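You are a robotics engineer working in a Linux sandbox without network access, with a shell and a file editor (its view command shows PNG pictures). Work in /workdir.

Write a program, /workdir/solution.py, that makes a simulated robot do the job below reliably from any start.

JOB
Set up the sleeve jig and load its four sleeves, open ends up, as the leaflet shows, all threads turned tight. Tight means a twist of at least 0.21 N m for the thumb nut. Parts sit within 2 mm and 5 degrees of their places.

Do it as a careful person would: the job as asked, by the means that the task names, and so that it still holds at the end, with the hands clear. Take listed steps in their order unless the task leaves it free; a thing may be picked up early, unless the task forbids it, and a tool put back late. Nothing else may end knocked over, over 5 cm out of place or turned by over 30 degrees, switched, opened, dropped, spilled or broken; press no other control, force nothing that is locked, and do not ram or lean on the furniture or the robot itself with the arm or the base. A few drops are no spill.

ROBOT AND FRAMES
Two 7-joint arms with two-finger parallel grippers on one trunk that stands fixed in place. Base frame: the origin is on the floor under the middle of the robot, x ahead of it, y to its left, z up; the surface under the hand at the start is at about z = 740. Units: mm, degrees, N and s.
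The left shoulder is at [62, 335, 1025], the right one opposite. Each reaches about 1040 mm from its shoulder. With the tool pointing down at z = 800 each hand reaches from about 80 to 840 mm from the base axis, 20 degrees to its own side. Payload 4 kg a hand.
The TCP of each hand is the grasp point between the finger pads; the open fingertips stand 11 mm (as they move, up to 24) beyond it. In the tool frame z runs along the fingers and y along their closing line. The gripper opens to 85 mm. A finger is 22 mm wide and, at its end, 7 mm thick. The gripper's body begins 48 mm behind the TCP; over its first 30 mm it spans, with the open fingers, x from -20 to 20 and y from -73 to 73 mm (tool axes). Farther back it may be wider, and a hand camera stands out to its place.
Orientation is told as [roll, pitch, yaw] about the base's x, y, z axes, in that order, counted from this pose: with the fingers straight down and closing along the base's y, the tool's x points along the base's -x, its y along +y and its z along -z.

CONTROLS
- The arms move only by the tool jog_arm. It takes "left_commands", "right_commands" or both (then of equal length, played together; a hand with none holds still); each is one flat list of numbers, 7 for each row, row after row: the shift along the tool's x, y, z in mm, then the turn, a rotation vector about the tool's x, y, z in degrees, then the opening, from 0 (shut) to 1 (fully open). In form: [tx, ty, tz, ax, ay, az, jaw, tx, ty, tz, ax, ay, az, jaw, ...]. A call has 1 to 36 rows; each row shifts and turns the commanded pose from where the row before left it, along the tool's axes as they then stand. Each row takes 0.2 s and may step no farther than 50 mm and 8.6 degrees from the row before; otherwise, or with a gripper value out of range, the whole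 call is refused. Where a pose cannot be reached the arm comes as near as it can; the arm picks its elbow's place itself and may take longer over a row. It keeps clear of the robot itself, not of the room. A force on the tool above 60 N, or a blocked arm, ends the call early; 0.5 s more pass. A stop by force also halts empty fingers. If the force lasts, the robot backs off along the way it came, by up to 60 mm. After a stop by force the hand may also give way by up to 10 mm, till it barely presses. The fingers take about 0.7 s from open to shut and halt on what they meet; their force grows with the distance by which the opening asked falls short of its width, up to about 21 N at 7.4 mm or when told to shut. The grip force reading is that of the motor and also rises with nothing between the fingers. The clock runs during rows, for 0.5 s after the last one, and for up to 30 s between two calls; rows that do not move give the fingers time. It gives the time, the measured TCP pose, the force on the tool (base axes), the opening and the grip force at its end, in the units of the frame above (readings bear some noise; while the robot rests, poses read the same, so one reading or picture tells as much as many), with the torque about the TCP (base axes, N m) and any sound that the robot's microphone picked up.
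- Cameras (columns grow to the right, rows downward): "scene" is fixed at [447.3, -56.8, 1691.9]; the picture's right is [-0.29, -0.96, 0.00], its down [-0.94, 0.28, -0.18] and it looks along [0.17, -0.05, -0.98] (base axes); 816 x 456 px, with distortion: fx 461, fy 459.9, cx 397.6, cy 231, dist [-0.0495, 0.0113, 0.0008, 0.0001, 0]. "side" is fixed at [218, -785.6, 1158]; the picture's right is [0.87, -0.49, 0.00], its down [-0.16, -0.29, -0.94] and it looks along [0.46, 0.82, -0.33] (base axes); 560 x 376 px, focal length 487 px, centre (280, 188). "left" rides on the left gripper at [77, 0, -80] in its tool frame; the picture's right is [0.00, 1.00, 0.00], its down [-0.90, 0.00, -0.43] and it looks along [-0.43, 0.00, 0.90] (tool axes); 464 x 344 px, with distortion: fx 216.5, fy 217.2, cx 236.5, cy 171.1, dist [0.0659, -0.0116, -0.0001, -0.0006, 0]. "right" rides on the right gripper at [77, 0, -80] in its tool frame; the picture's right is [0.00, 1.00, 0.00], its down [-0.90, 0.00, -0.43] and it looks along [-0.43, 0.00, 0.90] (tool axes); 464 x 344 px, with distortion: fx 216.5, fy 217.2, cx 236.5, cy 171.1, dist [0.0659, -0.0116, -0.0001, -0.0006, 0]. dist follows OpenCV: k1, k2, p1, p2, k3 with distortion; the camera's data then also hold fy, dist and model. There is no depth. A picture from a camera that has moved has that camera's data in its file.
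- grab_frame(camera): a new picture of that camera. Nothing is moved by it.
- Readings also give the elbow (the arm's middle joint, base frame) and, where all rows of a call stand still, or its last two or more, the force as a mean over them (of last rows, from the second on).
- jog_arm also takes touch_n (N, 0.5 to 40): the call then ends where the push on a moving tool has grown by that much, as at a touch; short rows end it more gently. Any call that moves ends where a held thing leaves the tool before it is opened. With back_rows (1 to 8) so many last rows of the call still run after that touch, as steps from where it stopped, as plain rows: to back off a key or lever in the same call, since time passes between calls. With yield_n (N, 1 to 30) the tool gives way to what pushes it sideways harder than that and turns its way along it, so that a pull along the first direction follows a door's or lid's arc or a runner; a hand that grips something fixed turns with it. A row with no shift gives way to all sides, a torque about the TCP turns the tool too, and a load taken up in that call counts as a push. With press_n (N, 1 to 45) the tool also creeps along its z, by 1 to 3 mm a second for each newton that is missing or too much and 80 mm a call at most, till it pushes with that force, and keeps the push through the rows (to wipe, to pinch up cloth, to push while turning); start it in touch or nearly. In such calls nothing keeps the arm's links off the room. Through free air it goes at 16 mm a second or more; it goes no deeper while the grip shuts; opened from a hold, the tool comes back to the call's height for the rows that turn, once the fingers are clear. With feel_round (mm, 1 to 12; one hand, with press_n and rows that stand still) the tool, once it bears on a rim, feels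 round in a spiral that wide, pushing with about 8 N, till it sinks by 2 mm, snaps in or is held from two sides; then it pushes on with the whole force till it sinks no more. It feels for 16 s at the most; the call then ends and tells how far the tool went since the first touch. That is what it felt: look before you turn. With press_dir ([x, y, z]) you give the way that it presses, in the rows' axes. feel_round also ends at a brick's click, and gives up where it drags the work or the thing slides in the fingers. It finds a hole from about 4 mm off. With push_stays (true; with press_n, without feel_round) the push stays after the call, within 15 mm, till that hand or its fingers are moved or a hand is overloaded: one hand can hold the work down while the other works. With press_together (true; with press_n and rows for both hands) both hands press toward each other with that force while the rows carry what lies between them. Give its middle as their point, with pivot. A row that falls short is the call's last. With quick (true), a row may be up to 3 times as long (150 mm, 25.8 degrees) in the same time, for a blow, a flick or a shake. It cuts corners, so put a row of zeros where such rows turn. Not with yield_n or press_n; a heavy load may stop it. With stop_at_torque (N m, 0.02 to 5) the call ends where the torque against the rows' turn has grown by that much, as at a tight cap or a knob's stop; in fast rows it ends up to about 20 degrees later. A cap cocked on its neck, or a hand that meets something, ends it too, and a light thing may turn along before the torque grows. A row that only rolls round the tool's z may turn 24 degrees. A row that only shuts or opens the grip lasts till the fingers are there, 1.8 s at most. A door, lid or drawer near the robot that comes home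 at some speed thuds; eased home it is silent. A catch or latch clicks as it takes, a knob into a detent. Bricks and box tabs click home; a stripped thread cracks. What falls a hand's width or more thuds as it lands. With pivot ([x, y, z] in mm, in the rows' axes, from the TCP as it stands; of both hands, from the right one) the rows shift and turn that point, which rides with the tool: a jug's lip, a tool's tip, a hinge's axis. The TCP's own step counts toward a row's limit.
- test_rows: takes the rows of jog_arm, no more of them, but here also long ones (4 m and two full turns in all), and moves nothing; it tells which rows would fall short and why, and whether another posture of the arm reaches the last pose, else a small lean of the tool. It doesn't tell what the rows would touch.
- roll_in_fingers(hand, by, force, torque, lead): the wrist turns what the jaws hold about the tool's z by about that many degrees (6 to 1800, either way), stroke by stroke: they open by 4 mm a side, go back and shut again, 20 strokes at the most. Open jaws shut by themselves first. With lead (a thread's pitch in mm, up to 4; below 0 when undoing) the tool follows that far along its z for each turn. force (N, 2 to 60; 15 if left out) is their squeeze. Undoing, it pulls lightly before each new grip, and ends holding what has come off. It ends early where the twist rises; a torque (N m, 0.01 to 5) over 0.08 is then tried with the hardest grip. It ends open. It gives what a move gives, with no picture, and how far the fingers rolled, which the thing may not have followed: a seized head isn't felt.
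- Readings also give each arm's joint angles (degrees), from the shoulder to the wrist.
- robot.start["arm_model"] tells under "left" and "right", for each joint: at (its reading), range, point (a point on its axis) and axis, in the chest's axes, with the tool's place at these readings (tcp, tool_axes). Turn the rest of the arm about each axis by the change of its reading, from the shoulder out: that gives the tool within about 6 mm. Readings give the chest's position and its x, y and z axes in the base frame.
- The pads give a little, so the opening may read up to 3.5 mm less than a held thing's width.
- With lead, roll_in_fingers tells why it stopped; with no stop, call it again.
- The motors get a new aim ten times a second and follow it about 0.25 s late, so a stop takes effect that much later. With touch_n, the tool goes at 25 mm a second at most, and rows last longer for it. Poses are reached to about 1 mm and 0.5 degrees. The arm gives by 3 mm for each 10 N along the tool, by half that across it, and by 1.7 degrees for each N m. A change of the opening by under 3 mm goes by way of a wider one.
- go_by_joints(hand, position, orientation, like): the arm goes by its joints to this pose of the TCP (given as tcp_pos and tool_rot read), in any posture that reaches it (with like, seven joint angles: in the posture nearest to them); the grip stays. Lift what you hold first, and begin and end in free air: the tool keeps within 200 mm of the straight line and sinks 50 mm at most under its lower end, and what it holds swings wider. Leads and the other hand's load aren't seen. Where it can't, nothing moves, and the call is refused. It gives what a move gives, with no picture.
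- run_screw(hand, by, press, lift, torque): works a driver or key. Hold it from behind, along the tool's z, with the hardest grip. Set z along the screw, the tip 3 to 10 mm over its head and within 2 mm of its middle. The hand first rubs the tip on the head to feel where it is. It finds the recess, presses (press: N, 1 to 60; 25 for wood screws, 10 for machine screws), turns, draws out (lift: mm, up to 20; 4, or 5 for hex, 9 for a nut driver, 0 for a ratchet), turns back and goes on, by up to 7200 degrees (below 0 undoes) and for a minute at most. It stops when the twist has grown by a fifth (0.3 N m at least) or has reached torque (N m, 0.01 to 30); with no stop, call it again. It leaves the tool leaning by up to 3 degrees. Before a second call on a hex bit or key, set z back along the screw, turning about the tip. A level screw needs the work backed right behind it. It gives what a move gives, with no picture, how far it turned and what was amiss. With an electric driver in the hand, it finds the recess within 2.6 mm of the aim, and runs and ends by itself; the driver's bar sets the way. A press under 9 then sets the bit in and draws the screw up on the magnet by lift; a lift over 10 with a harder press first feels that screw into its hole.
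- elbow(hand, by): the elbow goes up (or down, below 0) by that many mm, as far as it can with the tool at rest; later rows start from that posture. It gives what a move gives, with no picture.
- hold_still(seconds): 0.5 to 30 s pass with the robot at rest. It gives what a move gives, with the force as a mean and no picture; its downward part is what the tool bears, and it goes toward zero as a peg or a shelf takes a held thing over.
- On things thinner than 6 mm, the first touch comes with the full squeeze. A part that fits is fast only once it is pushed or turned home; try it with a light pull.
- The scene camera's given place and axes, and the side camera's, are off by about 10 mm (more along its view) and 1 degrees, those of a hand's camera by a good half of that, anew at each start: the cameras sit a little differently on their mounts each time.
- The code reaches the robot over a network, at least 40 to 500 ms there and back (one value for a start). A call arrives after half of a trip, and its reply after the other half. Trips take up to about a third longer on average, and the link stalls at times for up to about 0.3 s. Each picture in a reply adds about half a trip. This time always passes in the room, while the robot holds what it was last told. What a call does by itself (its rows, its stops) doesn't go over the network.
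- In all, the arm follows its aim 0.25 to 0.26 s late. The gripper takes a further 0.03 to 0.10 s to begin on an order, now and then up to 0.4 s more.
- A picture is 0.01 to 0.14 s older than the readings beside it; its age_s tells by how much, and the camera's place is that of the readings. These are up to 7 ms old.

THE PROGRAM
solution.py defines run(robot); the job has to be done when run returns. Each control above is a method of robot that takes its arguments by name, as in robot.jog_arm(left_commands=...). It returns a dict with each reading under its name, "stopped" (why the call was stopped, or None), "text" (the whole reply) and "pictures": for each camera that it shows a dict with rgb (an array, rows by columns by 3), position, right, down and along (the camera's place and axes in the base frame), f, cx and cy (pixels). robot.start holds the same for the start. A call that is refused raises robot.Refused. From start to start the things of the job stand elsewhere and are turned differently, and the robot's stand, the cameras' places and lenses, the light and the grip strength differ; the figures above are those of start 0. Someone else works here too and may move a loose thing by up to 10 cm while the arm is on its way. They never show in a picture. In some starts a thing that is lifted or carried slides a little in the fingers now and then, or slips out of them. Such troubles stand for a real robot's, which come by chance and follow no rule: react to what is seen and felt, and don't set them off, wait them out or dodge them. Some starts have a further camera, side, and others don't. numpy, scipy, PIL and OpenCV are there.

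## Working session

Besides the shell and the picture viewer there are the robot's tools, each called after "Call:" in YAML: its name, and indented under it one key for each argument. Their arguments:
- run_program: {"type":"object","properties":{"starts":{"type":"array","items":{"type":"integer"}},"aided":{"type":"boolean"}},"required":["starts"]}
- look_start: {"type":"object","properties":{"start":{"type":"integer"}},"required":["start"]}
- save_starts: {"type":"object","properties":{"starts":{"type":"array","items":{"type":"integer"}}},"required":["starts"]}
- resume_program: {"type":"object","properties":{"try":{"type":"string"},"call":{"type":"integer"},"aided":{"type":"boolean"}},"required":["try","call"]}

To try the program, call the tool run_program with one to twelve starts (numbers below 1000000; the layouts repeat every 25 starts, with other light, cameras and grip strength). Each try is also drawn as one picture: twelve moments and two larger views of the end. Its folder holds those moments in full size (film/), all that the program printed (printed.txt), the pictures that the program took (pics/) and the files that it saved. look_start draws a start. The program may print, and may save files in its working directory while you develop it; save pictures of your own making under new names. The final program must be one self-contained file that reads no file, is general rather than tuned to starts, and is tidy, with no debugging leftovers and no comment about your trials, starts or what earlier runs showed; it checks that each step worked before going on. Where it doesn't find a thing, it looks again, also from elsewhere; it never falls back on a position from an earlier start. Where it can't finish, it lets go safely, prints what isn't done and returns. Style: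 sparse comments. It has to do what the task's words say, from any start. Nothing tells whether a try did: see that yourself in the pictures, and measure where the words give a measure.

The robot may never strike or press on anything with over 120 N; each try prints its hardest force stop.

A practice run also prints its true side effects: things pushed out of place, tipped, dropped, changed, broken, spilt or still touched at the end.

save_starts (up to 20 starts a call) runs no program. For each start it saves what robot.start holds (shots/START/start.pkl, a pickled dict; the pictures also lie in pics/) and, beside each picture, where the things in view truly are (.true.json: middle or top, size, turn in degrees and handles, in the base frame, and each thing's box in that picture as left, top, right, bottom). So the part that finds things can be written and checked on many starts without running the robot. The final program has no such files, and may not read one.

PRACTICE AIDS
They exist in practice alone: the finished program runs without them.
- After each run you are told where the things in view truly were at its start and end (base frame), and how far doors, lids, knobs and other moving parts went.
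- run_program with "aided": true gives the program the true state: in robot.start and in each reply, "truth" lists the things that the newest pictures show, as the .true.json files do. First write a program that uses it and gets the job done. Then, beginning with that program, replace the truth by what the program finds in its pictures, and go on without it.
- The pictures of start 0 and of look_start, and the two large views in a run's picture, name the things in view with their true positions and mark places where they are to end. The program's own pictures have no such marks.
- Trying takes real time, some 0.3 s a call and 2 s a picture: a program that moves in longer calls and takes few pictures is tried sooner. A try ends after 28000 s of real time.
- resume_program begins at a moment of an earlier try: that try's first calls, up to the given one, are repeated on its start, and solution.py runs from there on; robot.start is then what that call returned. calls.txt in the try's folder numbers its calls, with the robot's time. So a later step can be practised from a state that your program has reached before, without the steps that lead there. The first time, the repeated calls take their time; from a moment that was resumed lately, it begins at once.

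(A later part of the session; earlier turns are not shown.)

```bash
cd /workdir; cat dev/p3_hand.py dev/p4_world.py
```

```text
class Hand:
    """One arm, its gripper and its camera."""

    def __init__(self, robot, name):
        self.robot, self.name = robot, name
        self.side = 1 if name == "left" else -1
        start = robot.start
        self.shoulder = start["chest position"] + np.array(start["arm_model"][name]["point"][1]) @ start["chest axes"]
        self.mount = np.zeros(6)
        self.jaw = 85.0
        self.load = self.lost = None
        self.parked = self.fell_short = False
        self.read(start)
        self.lose_aim()
        camera = start["pictures"][name]
        self.eye, self.gaze = self.pose.local(camera["position"]), np.array(camera["along"]) @ self.pose.rot
        self.glare = max(0.0, View(camera, self.mount, self.pose, self.opening).exposure - 180) / 20

    def lose_aim(self):
        self.aim, self.doubt = self.pose, 4.0

    def read(self, reply):
        def get(key):
            return reply[f"{self.name}_{key}"]
        rot = Rotation.from_euler("xyz", get("tool_rot"), degrees=True).as_matrix() @ TOOL_DOWN
        self.pose = Pose(get("tcp_pos"), rot)
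        self.opening = get("opening")
        self.joints = np.array(get("joint angles"))
        self.force = np.array(reply.get(f"{self.name}_mean force", get("wrist_force")))
        self.torque = np.array(get("ft_torque"))
        return reply

    def call(self, control, **arguments):
        try:
            return self.read(getattr(self.robot, control)(**arguments))
        except self.robot.Refused as refusal:
            raise Setback(f"the {self.name} hand refused: {refusal}")

    @property
    def handicap(self):
        """What speaks against using this hand next: it is drawn back, or its camera is overexposed."""
        return self.parked + self.glare

    @property
    def cramped(self):
        """Whether the arm has wound itself toward the ends of its joints, or its wrist has flipped over."""
        return self.fell_short or np.abs(self.joints[0:5:2]).max() > 125 or self.joints[5] < -25

    def to_wrist(self, pose):
        return pose.pos - WRIST_TO_TCP * pose.axis - self.shoulder

    def outward(self, point):
        return unit(flat(point - self.shoulder))

    def winding(self, pose):
        """How far the last joint is turned from the stop at which the camera faces the shoulder."""
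        return (self.side * (yaw_and_lean(pose.rot)[0] - bearing(self.to_wrist(pose))) + 15) % 360 - 15

    def reaches(self, pose):
        """Whether the arm gets there with its elbow up and its wrist bent downward."""
        wrist = self.to_wrist(pose)
        distance, hinge = norm(wrist), cross(Z, unit(flat(wrist)))
        if not 250 < distance < REACH:
            return False
        dip = np.arccos((distance ** 2 + FOREARM ** 2 - UPPER_ARM ** 2) / (2 * distance * FOREARM))
        forearm = turn(np.degrees(dip) * hinge) @ unit(wrist)
        margin = 40 * abs(pose.axis @ hinge)
        return (pose.axis @ cross(hinge, forearm) > 0.05 and angle(pose.axis, forearm) < 111
                and 8 + margin < self.winding(pose) < 315 - margin)

    def within_reach(self, pose):
        """The pose, shifted if it is too far from the shoulder or too near it."""
        wrist = self.to_wrist(pose)
        near, far = np.sqrt(np.maximum(np.square([270, REACH - 1]) - wrist[2] ** 2, 0))
        return pose + (np.clip(norm(flat(wrist)), near, far) * unit(flat(wrist)) - flat(wrist))

    def facing(self, point, winding, lean=0.0):
        """A tool orientation over the point, leaning away from the shoulder."""
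        out = self.outward(point)
        return tool_rot(bearing(out) + self.side * winding, lean * cross(out, Z))

    def peering(self, point, direction, distance):
        """The pose in which the camera looks at the point from that direction."""
        away = unit(flat(direction))
        rot = tool_rot(bearing(-away), (angle(direction, Z) - angle(self.gaze, Z)) * cross(Z, away))
        return Pose(point + distance * direction - rot @ self.eye, rot)

    def path(self, start, goal, wound, step):
        yaw0, lean0 = yaw_and_lean(start.rot)
        yaw1, lean1 = yaw_and_lean(goal.rot)
        spin = (yaw1 - yaw0 + 180) % 360 - 180
        if abs(spin) > 20:
            needed = self.side * (self.winding(goal) - wound) + bearing(self.to_wrist(goal)) - bearing(self.to_wrist(start))
            spin += 360 * round((needed - spin) / 360)
        count = int(np.ceil(max(norm(goal.pos - start.pos) / step, (abs(spin) + norm(lean1 - lean0)) / 8.0, 1e-3)))
        speed = np.ones(count) if count < 3 else np.r_[0.35, 0.7, np.ones(count - 2), 0.7, 0.35]
        return [Pose(start.pos + s * (goal.pos - start.pos), tool_rot(yaw0 + s * spin, lean0 + s * (lean1 - lean0)))
                for s in np.cumsum(speed) / speed.sum()]

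    def play(self, poses, **options):
        """Sends the poses as rows. Returns True if a touch, or the torque asked for, ended them."""
        for first in range(0, len(poses), 36):
            batch = poses[first:first + 36]
            reply = self.call("jog_arm", **self.rows(batch), **options)
            stopped = reply["stopped"] or ""
            short = any("out of reach" in key for key in reply)
            self.fell_short |= short
            if "on the row's line" in stopped:
                way = unit(batch[-1].pos - self.aim.pos)
                self.aim = Pose(self.aim.pos + way * (way @ (self.pose.pos - self.aim.pos)), batch[-1].rot)
                self.doubt += 0.3
            elif stopped or short:
                self.lose_aim()
            else:
                self.aim = batch[-1]
            if self.load and ("left the tool" in stopped or self.opening < 3):
                self.lost, self.load = self.load, None
                raise Setback(f"the {self.lost.kind.name} slipped out of the fingers")
            if "asked" in stopped:
                return True
            if stopped or short:
                raise Setback(f"the {self.name} hand was stopped: {stopped or 'out of reach'}")
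        return False

    def course(self, goals, step):
        poses, start = [], self.aim
        wound = self.winding(start)
        wound += 360 * round((165 - self.joints[6] - wound) / 360)
        for goal in goals:
            poses += self.path(start, goal, wound, step)
            start, wound = goal, self.winding(goal)
        return poses

    def rows(self, poses):
        moves = [a.inverse() @ b for a, b in zip([self.aim] + poses, poses)]
        rows = [float(v) for move in moves for v in (*move.pos, *turn_of(move.rot), min(self.jaw / 85.0, 1.0))]
        return {f"{self.name}_commands": rows}

    def move(self, *goals, step=None):
        """Goes through the poses in free air and comes to rest at the last."""
        self.doubt += 0.02 + (0.003 * norm(goals[-1].pos - self.aim.pos)) ** 2
        self.play(self.course(goals, step or (25 if self.load else 42)) + [goals[-1]] * 2)
        gain = self.doubt / (self.doubt + 0.4)
        self.aim = self.aim.nudged(gain * np.r_[self.pose.pos - self.aim.pos, turn_of(self.pose.rot @ self.aim.rot.T)])
        self.doubt *= 1 - gain

    def untangle(self, goal):
        """Goes by the joints to an upright pose, in the arm's easy posture."""
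        self.call("go_by_joints", hand=self.name, position=goal.pos.tolist(), orientation=[0, 0, float(yaw_and_lean(goal.rot)[0])],
                  like=EASY_POSTURE)
        self.fell_short = False
        self.lose_aim()

    def settle(self, goal, tolerance=0.55):
        """Works off what the joints' friction leaves of the way to a pose near by."""
        for gain in (1.0, 0.7, 0.7, 0.5):
            shift, twist = goal.pos - self.pose.pos, turn_of(goal.rot @ self.pose.rot.T)
            if norm(shift * [1, 1, 0.5]) < tolerance and norm(twist) < 0.45:
                return
            target = self.aim.nudged(gain * np.r_[shift, twist])
            self.play(self.course([target], 10) + [target])

    def feel(self, goal, force, step=5.0):
        """Goes slowly to the pose. Returns True if a touch ended that."""
        return self.play(self.course([goal], step) + [goal], touch_n=force)

    def press(self, poses, force, **options):
        """Goes through the poses while pushing downward, then eases off."""
        down = [float(v) for v in -Z @ self.pose.rot]
        self.call("jog_arm", **self.rows(poses), press_n=force, press_dir=down, **options)
        self.lose_aim()

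    def feel_for_hole(self, width):
        self.press([self.aim] * 2, 10, feel_round=width)

    def wiggle(self, degrees):
        swings = degrees * np.sin(np.linspace(0, 2 * np.pi, 25))
        self.press([self.aim.nudged(np.r_[0, 0, 0, 0, 0, yaw]) for yaw in swings], 5)

    def screw(self, lead, torque):
        """Turns a nut down for as long as one call allows, and unwinds the wrist. Returns the angle."""
        self.load = None
        reply = self.call("roll_in_fingers", hand=self.name, by=1800, lead=lead, torque=torque)
        self.jaw = self.opening
        self.lose_aim()
        unwind = self.side * (self.joints[6] - np.clip(self.joints[6], -70, 70))
        self.move(self.aim.nudged(np.r_[0, 0, 0, 0, 0, unwind]))
        return reply["fingers rolled"]

    def resists(self, torque):
        """Whether the gripped thing withstands this clockwise twist."""
        return self.play([self.aim.turned(degrees * Z) for degrees in range(2, 40, 2)], stop_at_torque=torque)

    def open(self, width):
        self.jaw, self.load = width, None
        self.play([self.aim])

    def shut(self):
        self.jaw = 0.0
        self.play([self.aim])

    def look(self):
        picture = self.robot.grab_frame(camera=self.name)["pictures"][self.name]
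        return View({**picture, "position": self.pose(self.eye)}, self.mount, self.pose, self.opening)

    def measure_load(self, rise):
        """Looks at the load before and after a move, so that no edge behind it misleads. Returns the second view."""
        first = self.look()
        self.move(self.aim + rise * Z)
        views = [first, self.look()]
        self.load.pose = fit_held(views, self.load)
        return views[1]


class Solid:
    """A box whose upright edges are rounded by `radius`."""

    def __init__(self, pose, half, radius=0.0):
        self.pose, self.half, self.radius = pose, np.array(half, float), radius

    @property
    def top(self):
        return self.corners()[:, 2].max()

    def distance(self, points):
        q = np.abs(self.pose.local(points)) - self.half
        around = q[..., :2] + self.radius
        side = norm(np.maximum(around, 0)) + np.minimum(around.max(-1), 0) - self.radius
        return np.hypot(np.maximum(side, 0), np.maximum(q[..., 2], 0)) + np.minimum(np.maximum(side, q[..., 2]), 0)

    def corners(self, margin=0.0):
        rim = ring(self.radius + margin, 0, 24)[:, :3]
        inner = self.half + [-self.radius, -self.radius, margin]
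        return self.pose((grid(*[(-1, 1)] * 3)[:, None] * inner + rim).reshape(-1, 3))


class Thing(Solid):
    def __init__(self, kind, pose):
        super().__init__(pose, kind.half, kind.radius)
        self.kind = kind


class Slot:
    """A part's place in the jig's frame. Its foot meets the jig at `entry`; `rim` is the surface round it."""

    def __init__(self, kind, y, bottom, entry, rim, max_lean):
        self.kind, self.depth, self.rim, self.max_lean = kind, entry - bottom, rim, max_lean
        self.seat = Pose([0, y, bottom + kind.height / 2])
        self.thing, self.done = None, False

    def __str__(self):
        y = self.seat.pos[1]
        return self.kind.name + (f" {abs(y):.0f} mm {'left' if y > 0 else 'right'} of the middle" if y else "")


def fixtures(jig, holder):
    def block(frame, x, y, half_x, half_y, low, high, radius=0.0):
        return Solid(frame @ Pose([x, y, (low + high) / 2]), (half_x, half_y, (high - low) / 2), radius)
    solids = [block(jig, 0, 0, 2000, 2000, BENCH - 100, BENCH), block(jig, 0, 0, 57.5, 150, BENCH, PLATE_TOP),
              block(jig, 30, OTHER_STATION - 300, 102, 300, BENCH, 15),
              block(holder, 0, 0, 40, 37.5, -26, 0), block(holder, 0, 0, 66, 11, -26, -20)]
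    for side in (1, -1):
        solids += [block(jig, 0, 52 * side, 46.5, 46.5, PLATE_TOP, 0, 46.5), block(jig, 135, 100 * side, 30, 7, BENCH, -31),
                   block(jig, 0, 128 * side, 9, 9, PLATE_TOP, POST_SHOULDER, 9), block(jig, 0, 128 * side, 4, 4, 0, STUD_TOP, 4)]
        solids += [block(jig, x, 137 * side, 6, 6, PLATE_TOP, -29, 6) for x in (-44, 44)]
    return solids


def leaflet_solid(lower_edge):
    return Solid(lower_edge @ Pose([0, 0, 0], turn(30 * Y)) @ Pose([20, 0, 148]), (22, 218, 155))


@functools.lru_cache
def hand_cloud(opening):
    """Points on the outside of the fingers, the gripper, its camera and the wrist, in the tool frame."""
    points = []
    for hull, spacing in zip(finger_hulls(opening), (5, 5, 11, 11)):
        profile = hull[::2]
        for a, b in zip(profile, np.roll(profile, -1, 0)):
            line = np.linspace(a, b, int(norm(b - a) / spacing) + 2)[:-1]
            points += [line * [across, 1, 1] for across in np.linspace(-1, 1, int(2 * abs(a[0]) / spacing) + 1)]
    points += [ring(radius, z, 16)[:, :3] for radius, z in ((38, -78), (40, -110), (48, -150), (48, -200), (50, -260), (55, -320))]
    points += [grid([62, 80, 98], [-18, 0, 18], [-70, -90, -112]), grid([60, 90, 120], [-40, 0, 40], [-130, -165]),
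               grid([-62], [-28, 0, 28], [-95, -120, -145])]
    return np.vstack(points)


def gaps(points, solids, limit):
    """The distance from the points to each solid that may be within the limit."""
    middle = points.mean(0)
    size = norm(points - middle).max()
    return np.array([solid.distance(points).min() for solid in solids if solid.distance(middle) < size + limit] + [limit])


def put_down(places, solids):
    """The places, each on the highest of the solids that stands there."""
    tops = [np.where(solid.distance(flat(places) + (solid.top - 0.5) * Z) < 0, solid.top, 0) for solid in solids]
    return flat(places) + np.max(tops, 0)[:, None] * Z


def crowding(points, solids):
    near = gaps(points, solids, 10.0)
    return np.inf if near.min() < 0.5 else 0.6 * (np.maximum(10 - near, 0) ** 2).sum()


def lean_of(tool):
    return angle(tool.axis, -Z)


def lowest(kind, pose):
    return pose(kind.surface)[:, 2].min()


def lowest_fingertip(tool, span):
    return tool(grid([-11, 11], [-span / 2 - 11, span / 2 + 11], [tip_length(span)]))[:, 2].min()


def gripping(tips, closing, along, span, floor):
    """The tool pose with its fingertips at a point, or as far above it as the floor asks."""
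    tool = Pose(tips - tip_length(span) * along, np.c_[cross(closing, along), closing, along])
    return tool + max(0.0, floor - lowest_fingertip(tool, span)) * Z


def bridge_grasps(pose, floor):
    """Grips across the bridge's width; if it is far rolled over, upright grips that reach down round all of it."""
    length = pose.rot[:, 1]
    across = unit(cross(length, Z))
    down = cross(length, across)
    rolled = (np.degrees(np.arctan2(pose.axis @ across, -pose.axis @ down)) + 90) % 180 - 90
    square, deep = (turn(rolled * length), 10) if abs(rolled) < 12 else (np.eye(3), 14)
    for side, roll, pitch, shift, sink in itertools.product((1, -1), steps(20, 5), steps(24, 12), steps(50, 25), (0, 8)):
        rot = square @ turn(roll * length) @ turn(pitch * across)
        span = np.ptp(pose(BRIDGE.surface) @ rot @ across)
        tool = gripping(pose.pos + shift * length + deep * rot @ down, side * rot @ across, rot @ down, span, floor - sink)
        _, y, z = tool.local(pose(grid([-15, 15], [shift], [-5, 5]))).T
        if max(z[y > y.max() - 4].min(), z[y < y.min() + 4].min()) < tip_length(span) - 2.5:
            yield tool, span, 3 * abs(roll) + (1 + abs(rolled) / 12) * abs(pitch) + 0.8 * abs(shift) + sink


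def side_grasps(kind, pose, floor, slants):
    """Grips across a round part, with the fingers at a slant to its axis."""
    _, top, bottom = kind.sections[0]
    spine = pose(np.arange(bottom + 0.5, top)[:, None] * Z)
    level = unit(cross(Z, pose.axis)) if abs(pose.axis[2]) < 0.999 else Y
    for spin, slant in itertools.product(range(0, 360, 15), slants):
        closing = turn(spin * pose.axis) @ level
        forward = cross(closing, pose.axis)
        sine, cosine = np.sin(np.radians(slant)), np.cos(np.radians(slant))
        along = sine * forward - cosine * pose.axis
        if angle(along, -Z) > MAX_LEAN or abs(closing[2]) > 0.55:
            continue
        deep = min(kind.height - 1.5, 24 if abs(cosine) > 0.6 else kind.height / 2 + 11)
        across = 9 * sine if slant < 125 else min(9 * sine, max(kind.radius - 1.5 + 11 * cosine, 0))
        depths = [(kind.grip_depth, 0)] * (slant < 40) + [(deep, 5)] * (slant > 25)
        for (depth, extra), side, offset in itertools.product(depths, (1, -1), (0, 4, -4)):
            tips = pose.pos + np.copysign(1, cosine) * (kind.height / 2 - depth + 11 * sine) * pose.axis + across * forward
            tool = gripping(tips + offset * cross(closing, along), side * closing, along, kind.width, floor)
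            x, _, z = tool.local(spine).T
            contact = ((np.abs(x) < 11) & (z < tip_length(kind.width))).sum()
            overreach = (tool(grid([-11, 11], [0], [tip_length(kind.width)])) - pose.pos) @ forward
            if contact >= 4 and overreach.max() > 2.2:
                yield tool, kind.width, lean_of(tool) + extra + 4 * abs(offset) + 4 * max(0, 9 - contact) + 60 * abs(closing[2])


def end_grasps(kind, pose, floor):
    """Grips on the two ends of a lying part."""
    across = unit(cross(pose.axis, Z))
    for side, lean, offset in itertools.product((1, -1), steps(30, 15), steps(8, 4)):
        along = turn(lean * pose.axis) @ cross(pose.axis, across)
        tool = gripping(pose.pos + 9 * along + offset * across, side * pose.axis, along, kind.height, floor)
        if tool.local(pose.pos)[2] < tip_length(kind.height) - 1:
            yield tool, kind.height, 30 + lean_of(tool) + 2 * abs(offset)


def grasps(thing, slants=(0, 10, 20, 30, 36, 42, 48, 60, 75, 90, 105, 120, 132, 138, 150, 165, 180)):
    """Ways to grip a thing: (tool pose, width between the pads, cost)."""
    kind, pose = thing.kind, thing.pose
    floor = lowest(kind, pose) + (0.7 if kind in SLEEVES.values() else 1.5)
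    if kind is BRIDGE:
        return list(bridge_grasps(pose, floor))
    return [*side_grasps(kind, pose, floor, slants), *(end_grasps(kind, pose, floor) if abs(pose.axis[2]) < 0.3 else ())]


def held(thing, tool, span):
    """The thing in the tool's frame, as pads this far apart hold it."""
    pose = tool.inverse() @ thing.pose
    if thing.kind is BRIDGE:
        pose = pose.turned(180 * Y) if pose.axis[2] > 0 else pose
        length = unit(pose.rot[:, 1] * [1, 0, 1])
        up = Y if span < 18 else unit(pose.axis * [1, abs(pose.axis[1]) > 0.12, 1])
        rot = np.c_[unit(cross(length, up)), length, unit(cross(cross(length, up), length))]
    elif abs(pose.axis[1]) > 0.7:
        rot = turn(-90 * np.sign(pose.axis[1]) * X)
    else:
        axis = unit(pose.axis * [1, 0, 1])
        rot = np.c_[cross(Y, axis), Y, axis]
    return Thing(thing.kind, Pose(pose.pos * [1, 0, 1], rot))


def seatings(seat, load):
    """The tool poses that put the held part at `seat`."""
    back = load.pose.inverse()
    tools = [seat.turned(spin * Z) @ back for spin in range(0, 360, 180 if load.kind is BRIDGE else 15)]
    return [tool for tool in tools if lean_of(tool) < MAX_LEAN]


def nearest_seating(seat, load, tool):
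    if load.kind is BRIDGE:
        tools = [seat.turned(spin * Z) @ load.pose.inverse() for spin in (0, 180)]
        return max(tools, key=lambda pose: np.trace(pose.rot.T @ tool.rot))
    part = tool @ load.pose
    return Pose(seat.pos, turn(swing(part.axis, seat.axis)) @ part.rot) @ load.pose.inverse()


def resting(kind, place, tilt, yaw=0.0):
    """The pose of a part that stands (tilt 0), lies (90) or stands on its head (180) on this place."""
    pose = Pose(place, turn(yaw * Z) @ turn(tilt * Y))
    return pose + (pose.pos[2] - lowest(kind, pose)) * Z


def headroom(tool, opening):
    """How high the fingertips are, or the rest of the hand less a margin if that is lower."""
    cloud = hand_cloud(round(opening + 9))
    return (tool(cloud)[:, 2] - 5 * (cloud[:, 2] < -40)).min()


def best_rest(load, room):
    """The most upright tilt at which the held part can be put on the bench with this much headroom."""
    for tilt in (0, 90) if load.kind is not BRIDGE else (0, 15, 30, 45):
        if any(headroom(tool, load.kind.width) > room and (load.kind is not BRIDGE or abs(tool.rot[2, 1]) < 0.4)
               for tool in seatings(resting(load.kind, np.zeros(3), tilt), load)):
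            return tilt
    return 180 if load.kind is not BRIDGE else 54
```

```bash
cd /workdir; cat dev/p4b_find.py dev/p4c_round.py dev/wrap.py dev/inject.py dev/rec.py
```

```text
def filled(views, kind, pose):
    """The part of the thing's body that shows its colour, in the view where that is largest."""
    return max(view.share(kind.colour, pose(0.8 * kind.surface)) for view in views)


def hidden(point, eye, solids):
    sight = np.linspace(point, eye, 60)
    return any(solid.distance(sight).min() < 0 for solid in solids)


def sightings(view, kind, solids):
    """Where patches of this part's colour, and of no more than its size, meet which solid; the largest first."""
    for area, pixel, thickness in blobs(view, kind.colour):
        line = view.camera.pos + np.arange(40, 700, 2)[:, None] * view.ray(pixel)
        distances = np.array([solid.distance(line + -min(kind.radius, 9) * Z) for solid in solids])
        hit = (distances.min(0) < 0).argmax()
        offset = view.camera.local(line[hit])
        size = area / view.focal.prod() * offset[2] ** 3 / norm(offset)
        if hit and 0.15 < size / (kind.width * max(kind.height, 20)) < 2.6 and thickness * (size / area) ** 0.5 < 2 * kind.width:
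            yield line[hit], solids[distances[:, hit].argmin()]


def fit_near(views, kind, pose, reach):
    """Fits a part that has at most slid or rolled along the level that it is on."""
    yaws = steps(12, 3) if abs(pose.axis[2]) < 0.95 else [0]
    poses = [pose.nudged(np.r_[0, 0, 0, 0, 0, yaw]) for yaw in yaws]
    _, pose = search(views, kind.outline, poses, grid(steps(reach, 1), steps(reach, 1), [0]))
    return refine(views, kind.outline, pose, [3, 3, 0.3, 0.3, 0.3, 3 * (len(yaws) > 1)], spans=(1.6, 1.4, 1.2))


def fit_standing(view, kind, place, bench):
    """The score and pose of a part that stands on the bench where the view shows this place."""
    pose, support = fit_near([view], kind, Pose(view.on_level(view.project(place), bench + kind.height / 2)), 6)
    return support * filled([view], kind, pose), pose


def fit_bridge(views, guess, solids, max_pitch, max_yaw):
    """Searches by turns for the bridge's attitude, its place along its length and its roll. Returns a score and the pose."""
    def best(poses, *shifts):
        return search(views, BRIDGE.outline, poses, grid(*shifts) @ guess.rot.T)[1]

    def tilts(pose, pitches, yaws):
        return [pose.nudged(np.r_[0, 0, 0, pitch, 0, yaw], guess.rot) for pitch in pitches for yaw in yaws]

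    def clarity(view, pose):
        return min(view.sees(pose(BRIDGE.surface)).mean() / 0.6, 1) * min(filled([view], BRIDGE, pose) / 0.7, 1)
    fits = [(0.0, guess)]
    for first_roll, max_roll in ((0, 0), (0, 48), (45, 48), (-45, 48)):
        pose = best(tilts(guess.turned(first_roll * Y), steps(max_pitch, 3), steps(max_yaw, 1.2)), steps(10, 2), [0], steps(18, 3))
        for reach in (120, 9):
            pose = search(views, BRIDGE.outline, [pose], steps(reach, 1.5)[:, None] * pose.rot[:, 1])[1]
            pose = best([pose.turned(roll * Y) for roll in steps(max_roll, 12)], steps(6, 1.5), [0], steps(8, 2))
            pose = best(tilts(pose, steps(3, 1.5), steps(0.7, 0.7)), steps(2, 1), steps(2, 2), steps(6, 2))
        pose, support = refine(views, BRIDGE.outline, pose, [4, 4, 4, 3, 8, 2], pose.rot)
        if lowest(BRIDGE, pose) > solids[0].top - 5 and gaps(pose(BRIDGE.surface), solids, 20.0).min() < 12:
            fits.append((support * max(clarity(view, pose) for view in views) * (0.8 + 0.2 * abs(pose.axis[2])), pose))
    return max(fits, key=lambda fit: fit[0])


def spot_bridge(views, jig, leaflet, solids, fallen):
    """Fits of the bridge as it lies on the mat, or, if it has fallen, on the jig."""
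    def allowed(places):
        return (leaflet.distance(places) > 12) & (norm(flat(places - jig(40 * X))) < 290)
    body, around = [(0, 0, 9, 135)], [(-24, 0, 4, 135), (24, 0, 4, 135), (0, 156, 12, 5), (0, -156, 12, 5)]
    bench, yaws = jig.pos[2] + BENCH, np.arange(-90, 90, 2)
    chart = Chart(views, jig.pos, bench + 20)
    score, guess = chart.best_match([(chart.pale, body), (chart.bench, around)], yaws, allowed)
    if score > 0.25:
        yield fit_bridge(views, guess, solids, 6, 2.4)
    if not fallen:
        return
    yield fit_bridge(views, jig @ Pose(BRIDGE_TOP * Z), solids, 9, 4.8)
    views = [view.without([leaflet.pose(grid([-28], [-225, 225], [-150, 0]))]) for view in views]
    for level in (60, 30):
        chart = Chart(views, jig.pos, bench + level, 330)
        _, guess = chart.best_match([(chart.pale, body), (1 - chart.pale, around)], yaws, allowed)
        yield fit_bridge(views, guess, solids, 21, 6)


def spot_leaflet(chart, jig):
    """The middle of the leaflet's lower edge."""
    def allowed(places):
        local = jig.local(places)
        return (local[..., 0] > 70) & (np.abs(local[..., 1]) < 200)
    pattern = [(chart.pale, [(14, 0, 12, 200)]), (chart.bench, [(-7, 0, 4, 200)])]
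    for side in (1, -1):
        pattern += [(chart.pale, [(7, 185 * side, 5, 20)]), (1 - chart.pale, [(-7, 190 * side, 4, 20), (2, 222 * side, 6, 6)])]
    score, pose = chart.best_match(pattern, np.arange(-15, 16, 1.0), allowed)
    _dbg('leaflet score', score)
    return pose if score > 0.1 else None


def fit_holder(views, jig):
    _, pose = search(views, holder_outline, [jig @ Pose(HOLDER)], grid(steps(24, 1.5), steps(24, 1.5), [0]))
    return refine(views, holder_outline, pose, [3, 3, 0.5, 0, 0, 2])


def fit_held(views, load):
    """The held part's pose in the tool frame, allowing for a downward slide or a twist between the pads."""
    kind, pads, down = load.kind, Pose([0, 0, 14]), unit(-Z @ views[0].tool.rot * [1, 0, 1])
    views = [view.on_tool() for view in views]
    # The camera cannot tell the part's distance, so the fit keeps to shifts across the line of sight.
    sideways = unit(cross(Y, load.pose.pos - views[0].camera.pos))
    axes = np.c_[sideways, Y, cross(sideways, Y)]
    spread = [2, 0.4, 0, 0.4, 1.5, 0.4] if kind is BRIDGE else [0.5, 0.4, 0, 0.5, 1.0, 0.5]

    def telling(eye):
        """The edges that such a slide moves."""
        model = kind.outline(eye)
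        return model[(np.abs(model[:, 3:] @ load.pose.rot[1]) > 0.4) | (kind is BRIDGE)]
    poses = [pads.turned(tilt * Y) @ pads.inverse() @ load.pose for tilt in sorted(steps(30, 1.5), key=abs)]
    _, found = search(views, telling, poses, np.arange(-3, 20)[:, None] * down)
    kept, slid = (refine(views, kind.outline, pose, spread, axes, spans=(2, 1.5, 1.2))[0] for pose in (load.pose, found))
    scores = [search(views, telling, [pose], steps(1.2, 0.4)[:, None] * sideways)[0] for pose in (kept, slid)]
    shift = norm(views[0].project(slid(kind.surface)) - views[0].project(kept(kind.surface))).max()
    _dbg('kept', scores[0], 'slid', scores[1], slid.pos - load.pose.pos, turn_of(slid.rot @ kept.rot.T), shift)
    twist = norm(turn_of(slid.rot @ kept.rot.T))
    return slid if scores[1] > 1.3 * scores[0] + 0.05 + 0.007 * twist and shift > 3 else kept


class Patch:
    """The patch of a part's colour that a view shows near a place."""

    def __init__(self, view, kind, place):
        self.view, self.kind = view, kind
        reach = int((kind.height / 2 + 45) * view.focal[0] / max(view.camera.local(place)[2], 50))
        self.corner = np.clip(np.round(view.project(place)).astype(int) - reach, 0, view.size - 1)
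        window = np.s_[self.corner[1]:self.corner[1] + 2 * reach, self.corner[0]:self.corner[0] + 2 * reach]
        self.free = view.free[window]
        coloured = view.colours[kind.colour][window] & self.free
        _, labels, stats, middles = cv2.connectedComponentsWithStats(coloured.astype(np.uint8))
        weight = stats[:, 4] / (1 + (3.5 * norm(middles + self.corner - view.project(place)) / reach) ** 2)
        weight[0] = 0
        self.mask = (labels == weight.argmax()) & (labels > 0)
        self.ray = view.ray(middles[weight.argmax()] + self.corner) if self.mask.sum() > 30 else None

    def overlap(self, pose):
        body = np.zeros(self.mask.shape, np.uint8)
        pixels = self.view.project(pose(0.97 * self.kind.surface)) - self.corner
        cv2.fillConvexPoly(body, cv2.convexHull(np.round(8 * pixels).astype(np.int32)), 1, shift=3)
        body = (body > 0) & self.free
        return (body & self.mask).sum() / max((body | self.mask).sum(), 1)


def overlap(patches, pose):
    return np.mean([patch.overlap(pose) for patch in patches])


def fits_askew(views, patches, kind, centre):
    """Poses at any tilt in which the part covers its patches, each with its support by edges."""
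    axes = [turn(yaw * Z) @ turn(tilt * Y) @ Z for tilt, step in ((30, 45), (60, 30), (90, 15)) for yaw in range(0, 360, step)]
    starts = []
    for pose in sorted((Pose(centre, frame_along(axis)) for axis in axes), key=lambda pose: -overlap(patches, pose)):
        if all(abs(pose.axis @ other.axis) < 0.85 for other in starts):
            starts.append(pose)
    for start in starts[:5] + [Pose(centre)]:
        twist = minimize(lambda t: -overlap(patches, start.nudged(np.r_[t, 0], start.rot)), np.zeros(5), method="Nelder-Mead",
                         options={"initial_simplex": np.vstack([np.zeros(5), np.diag([4, 4, 4, 12, 12])]), "maxfev": 120}).x
        rough = start.nudged(np.r_[twist, 0], start.rot)
        for pose in (rough, rough.turned(180 * X)):
            _, pose = search(views, kind.outline, [pose], grid(*[steps(3, 1)] * 3))
            yield refine(views, kind.outline, pose, [2, 2, 2, 6, 6, 0], pose.rot, spans=(2, 1.5, 1.2))


def fits_at_rest(views, kind, places):
    """The best poses standing, lying and standing on its head at one of these places, each with its support by edges."""
    lying = [(90, yaw) for yaw in (range(0, 180, 5) if kind in SLEEVES.values() else range(0, 360, 12))]
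    middle = np.median(places, 0)
    for attitudes in ([(0, 0)], lying, [(180, 0)]):
        _, pose = search(views, kind.outline, [resting(kind, middle, *attitude) for attitude in attitudes], places - middle)
        yield refine(views, kind.outline, pose, [2, 2, 0.05, 0, 0, 4], spans=(2, 1.5, 1.2))


def fit_round(views, kind, place, solids, confusing):
    """A score and a round part's pose, however it rests, from close views. Its ends may be swapped."""
    patches = [Patch(view.without(confusing), kind, place) for view in views]
    patches = [patch for patch in patches if patch.ray is not None]
    if len(patches) < 2:
        return 0.0, Pose(place)
    across = [np.eye(3) - np.outer(patch.ray, patch.ray) for patch in patches]
    centre = np.linalg.solve(sum(across) + 0.01 * np.eye(3),
                             sum(a @ patch.view.camera.pos for a, patch in zip(across, patches)) + 0.01 * place)
    fits = [(support * overlap(patches, pose), pose) for pose, support in fits_askew(views, patches, kind, centre)]
    centre = max(fits, key=lambda fit: fit[0])[1].pos
    fits = [(score, pose) for score, pose in fits if lowest(kind, pose) > solids[0].top - 1]
    places = put_down(centre + grid(steps(8, 1), steps(8, 1), [0]), solids)
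    fits += [(1.3 * support * overlap(patches, pose), pose) for pose, support in fits_at_rest(views, kind, places)]
    return max(fits, key=lambda fit: fit[0])


def fit_by_edges(views, kind, place, solids):
    """Like fit_round, for a part that does not stand out by its colour."""
    places = put_down(place + grid(steps(54, 1.8), steps(54, 1.8), [0]), solids)
    return max(((0.43 * support, pose) for pose, support in fits_at_rest(views, kind, places)), key=lambda fit: fit[0])


def openness(views, kind, pose):
    """About 1 if the end at +z looks open and -1 if it looks shut; 0 if no view faces it.

    A bore is dark. The shut end of a lying sleeve is dark too, but it mirrors the green mat."""
    top, total, weights = kind.height / 2, 0.0, 1e-6
    middle = pose(np.vstack([ring(share * kind.bore, top, 8)[:, :3] for share in (0.2, 0.5)]))
    for view in views:
        eye = pose.local(view.camera.pos) - top * Z
        if unit(eye)[2] < 0.4 or not view.sees(middle).all():
            continue
        if kind in NESTS.values():
            face = pose(ring((kind.bore + kind.radius) / 2, top, 24)[:, :3])
            verdict = np.log(view.colour_at(face).max() / view.colour_at(middle).max()) / 0.3 - 1
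        elif pose.axis[2] > 0.7:
            wall = pose(kind.radius * heading(bearing(eye)) + (top - np.arange(5, 14, 2)[:, None]) * Z)
            verdict = np.log(view.colour_at(wall)[0] / view.colour_at(middle)[0]) / 0.4
        else:
            beside = [view.colour_at(middle + shift * cross(pose.axis, Z)) for shift in steps(2, 1)]
            redness = max(np.log(red / green) for red, green, _ in beside)
            verdict = (redness - 0.5) / 0.3 if kind.colour == "copper" else (redness + 0.22) / 0.12
        weight = (100 * unit(eye)[2] / norm(eye)) ** 4
        total, weights = total + weight * verdict, weights + weight
    return total / weights


def open_end_lead(views, kind, pose):
    """How much more the end at +z looks open than the other one."""
    ends = [openness(views, kind, end) for end in (pose, pose.turned(180 * X))]
    _dbg('ends', ends)
    return ends[0] - ends[1]


# ---- development wrapper ----
import pickle as _pk, time as _tm, traceback as _tb
np.set_printoptions(precision=1, suppress=True, linewidth=200)
class _Rec:
    def __init__(s, robot):
        s._r = robot; s.start = robot.start; s.Refused = robot.Refused; s.log = [('start', {}, s._strip(robot.start))]; s.n = 0
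        s.f = open('calls.log', 'w'); s.truth = None
    def _strip(s, rep):
        return {k: ({c: {a: b for a, b in p.items() if a != 'rgb'} for c, p in v.items()} if k == 'pictures' else v) for k, v in rep.items()}
    def __getattr__(s, name):
        def call(**k):
            rep = getattr(s._r, name)(**k); s.n += 1
            s.log.append((name, k, s._strip(rep)))
            h = k.get('hand') or k.get('camera') or ('left' if 'left_commands' in k else 'right')
            ex = {a: (b[:110] if isinstance(b, str) else b) for a, b in rep.items() if not a.startswith(('left_', 'right_', 'chest', 'stopped in', 'stops so')) and a not in ('text', 'pictures', 'truth', 'clock', 'taken') and b is not None and 'joints allow' not in a}
            o = {a: b for a, b in k.items() if 'commands' not in a and a not in ('hand', 'camera')}
            if h + '_tcp_pos' in rep:
                g = lambda a: str(rep[h + '_' + a]).replace(',', '')
                print(s.n, rep['clock'], h[0], name[:4], o or '', g('tcp_pos'), g('tool_rot'), 'F', g('wrist_force'), 'Tz', rep[h + '_ft_torque'][2], 'o', g('opening'), 'j7', rep[h + '_joint angles'][6], ex or '', file=s.f, flush=True)
            else:
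                print(s.n, h[0], name, ex or '', file=s.f, flush=True)
            if 'truth' in rep: s.truth = rep['truth']
            return rep
        return call
_real_run = run
def run(robot):
    global _REC
    _REC = r = _Rec(robot); t = _tm.time()
    try: _real_run(r)
    finally:
        _pk.dump(r.log, open('log.pkl', 'wb')); print('real time', round(_tm.time() - t), 'cpu', round(_tm.process_time()))
_print = print
def print(*a, **k):
    _print(*a, **k)
    if 'file' not in k:
        with open('dbg.txt', 'a') as f: _print(*a, file=f)
def _dbg(*a):
    with open('dbg.txt', 'a') as f: _print(f'[{_REC.n} {_REC.clock():.0f}]', *[round(float(x), 2) if isinstance(x, float) else x for x in a], file=f)
def _truth(kind, pose):
    t = _REC.truth
    if not t: return ''
    t = [q for q in (t['things'] if isinstance(t, dict) else t) if q['name'] == kind.name]
    if not t: return 'truth: none'
    q = min(t, key=lambda q: norm(q['centre'] - pose.pos))
    return f"truth-est {np.array(q['centre']) - pose.pos} tilt {q['tilt']} yaw {q['yaw']}"
_Rec.clock = lambda s: next(r['clock'] for _, _, r in s.log[::-1] if 'clock' in r)


# ---- development: deliberate drops ----
import random as _rnd
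_P = dict(nest=0.35, bridge=0.4, nut=0.5, sleeve=0.6); _MAX = dict(nest=2, bridge=1, nut=2, sleeve=3); _NOSCREW = True
_count = dict.fromkeys(_P, 0); _play = Hand.play; _R = None
def _dropping_play(self, poses, **options):
    global _R
    _R = _R or _rnd.Random(int(sum(self.robot.start['left_tcp_pos']) * 10) + _SEED)
    key = self.load and self.load.kind.name.split()[-1]
    if key and not options and norm(flat(poses[-1].pos - self.aim.pos)) > 60 and _count[key] < _MAX[key] and _R.random() < _P[key]:
        _count[key] += 1
        far = [i for i, p in enumerate(poses) if norm(flat(p.pos - self.aim.pos)) > 20 and norm(flat(p.pos - poses[-1].pos)) > 10]
        r = _R.choice(far); batch = (poses[:r + 5] + [poses[-1]] * 5)[:r + 5][:36]
        rows = self.rows(batch); c = rows[self.name + '_commands']
        for i in range(r, min(r + 3, len(batch))): c[7 * i + 6] = (self.opening + 10) / 85
        self.call('jog_arm', **rows); self.lose_aim(); self.play([self.aim]) if False else None
        _dbg('*** DROPPED', self.load.kind.name, 'near', batch[r].pos)
        self.lost, self.load = self.load, None
        raise Setback('dropped on purpose')
    return _play(self, poses, **options)
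Hand.play = _dropping_play
_SEED = 0
if _NOSCREW:
    Job.tighten = lambda self, hand, slot: None
    _seated = Job.judge
    Job.judge = lambda self, hand, slot, views: (True, 1) if slot.kind is NUT else _seated(self, hand, slot, views)

def _work_on(self, step):
    for slot in step:
        for _ in range(8):
            try:
                if not slot.done:
                    _dbg('-----', slot)
                    self.fill(slot)
            except Setback as setback:
                print(f"{slot}: {setback}")
                self.recover(slot)
                if 'was found' in str(setback): break
Job.work_on = _work_on
import sys,re; sys.path.insert(0,'/workdir/dev')
from off import *
g=code('p1_core.py','p2_vision.py','p3_hand.py','p4_world.py','p4b_find.py','p4c_round.py'); globals().update({k:v for k,v in g.items() if k[0]!='_'})
g['_dbg']=lambda *a:None
K={k.name:k for k in (*NESTS.values(),*SLEEVES.values(),NUT,BRIDGE)}
import os
def logfile(run): return f'/workdir/runs/{run}/'+('dbg.txt' if os.path.exists(f'/workdir/runs/{run}/dbg.txt') else 'printed.txt')
def mounts(run):
    M={}
    if int(run[:3])<=14:
        N={**pickle.load(open('/tmp/newcal0.pkl','rb')),**pickle.load(open('/tmp/newcal1.pkl','rb'))}
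        if (run,'left') in N: return {h:N[run,h][0] for h in ('left','right')}
    for l in open(logfile(run)):
        m=re.search(r'calibrated (\w+) \[(.*?)\]',l)
        if m: M[m[1]]=np.array(m[2].split(),float)
    return M
def view(run,n,F={}):
    if run not in F: F[run]=frames(run,g)
    fr,log=F[run]; f=[f for f in fr if f[0]==n][0]
    return View(f[2],mounts(run)[f[1]],f[3],f[4]),log[n][2]
def crop(v,im,p,sc,r=60):
    u=v.project(p).astype(int); u=np.clip(u,r,v.size-r)
    return im[(u[1]-r)*sc:(u[1]+r)*sc,(u[0]-r)*sc:(u[0]+r)*sc]

def tr(rep,name,near):
    t=rep.get('truth')
    if not t: return None
    t=t['things'] if isinstance(t,dict) else t
    t=[q for q in t if q['name']==name]
    return min(t,key=lambda q:norm(q['centre']-np.array(near))) if t else None
def scene(run,name):
    L=open(logfile(run)).read()
    m=re.search(r'calibrated right \[.*?\] \[(.*?)\] (\S+)',L); jig=Pose(np.array(m[1].split(),float),turn(float(m[2])*Z))
    h=np.array(re.search(r'holder \[(.*?)\]',L)[1].split(),float); holder=jig@Pose(h)
    S=fixtures(jig,holder)
    if 'sleeve' in name or 'nut' in name: S.append(Thing(BRIDGE,jig@Pose([0,0,29])))
    return jig,holder,S
def last_views(run,n,count=3):
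    fr,_=frames(run,g) if run not in view.__defaults__[0] else view.__defaults__[0][run]
    ns=[f[0] for f in fr if f[0]<=n][-count:]
    return [view(run,k)[0] for k in ns],view(run,ns[-1])[1]
```

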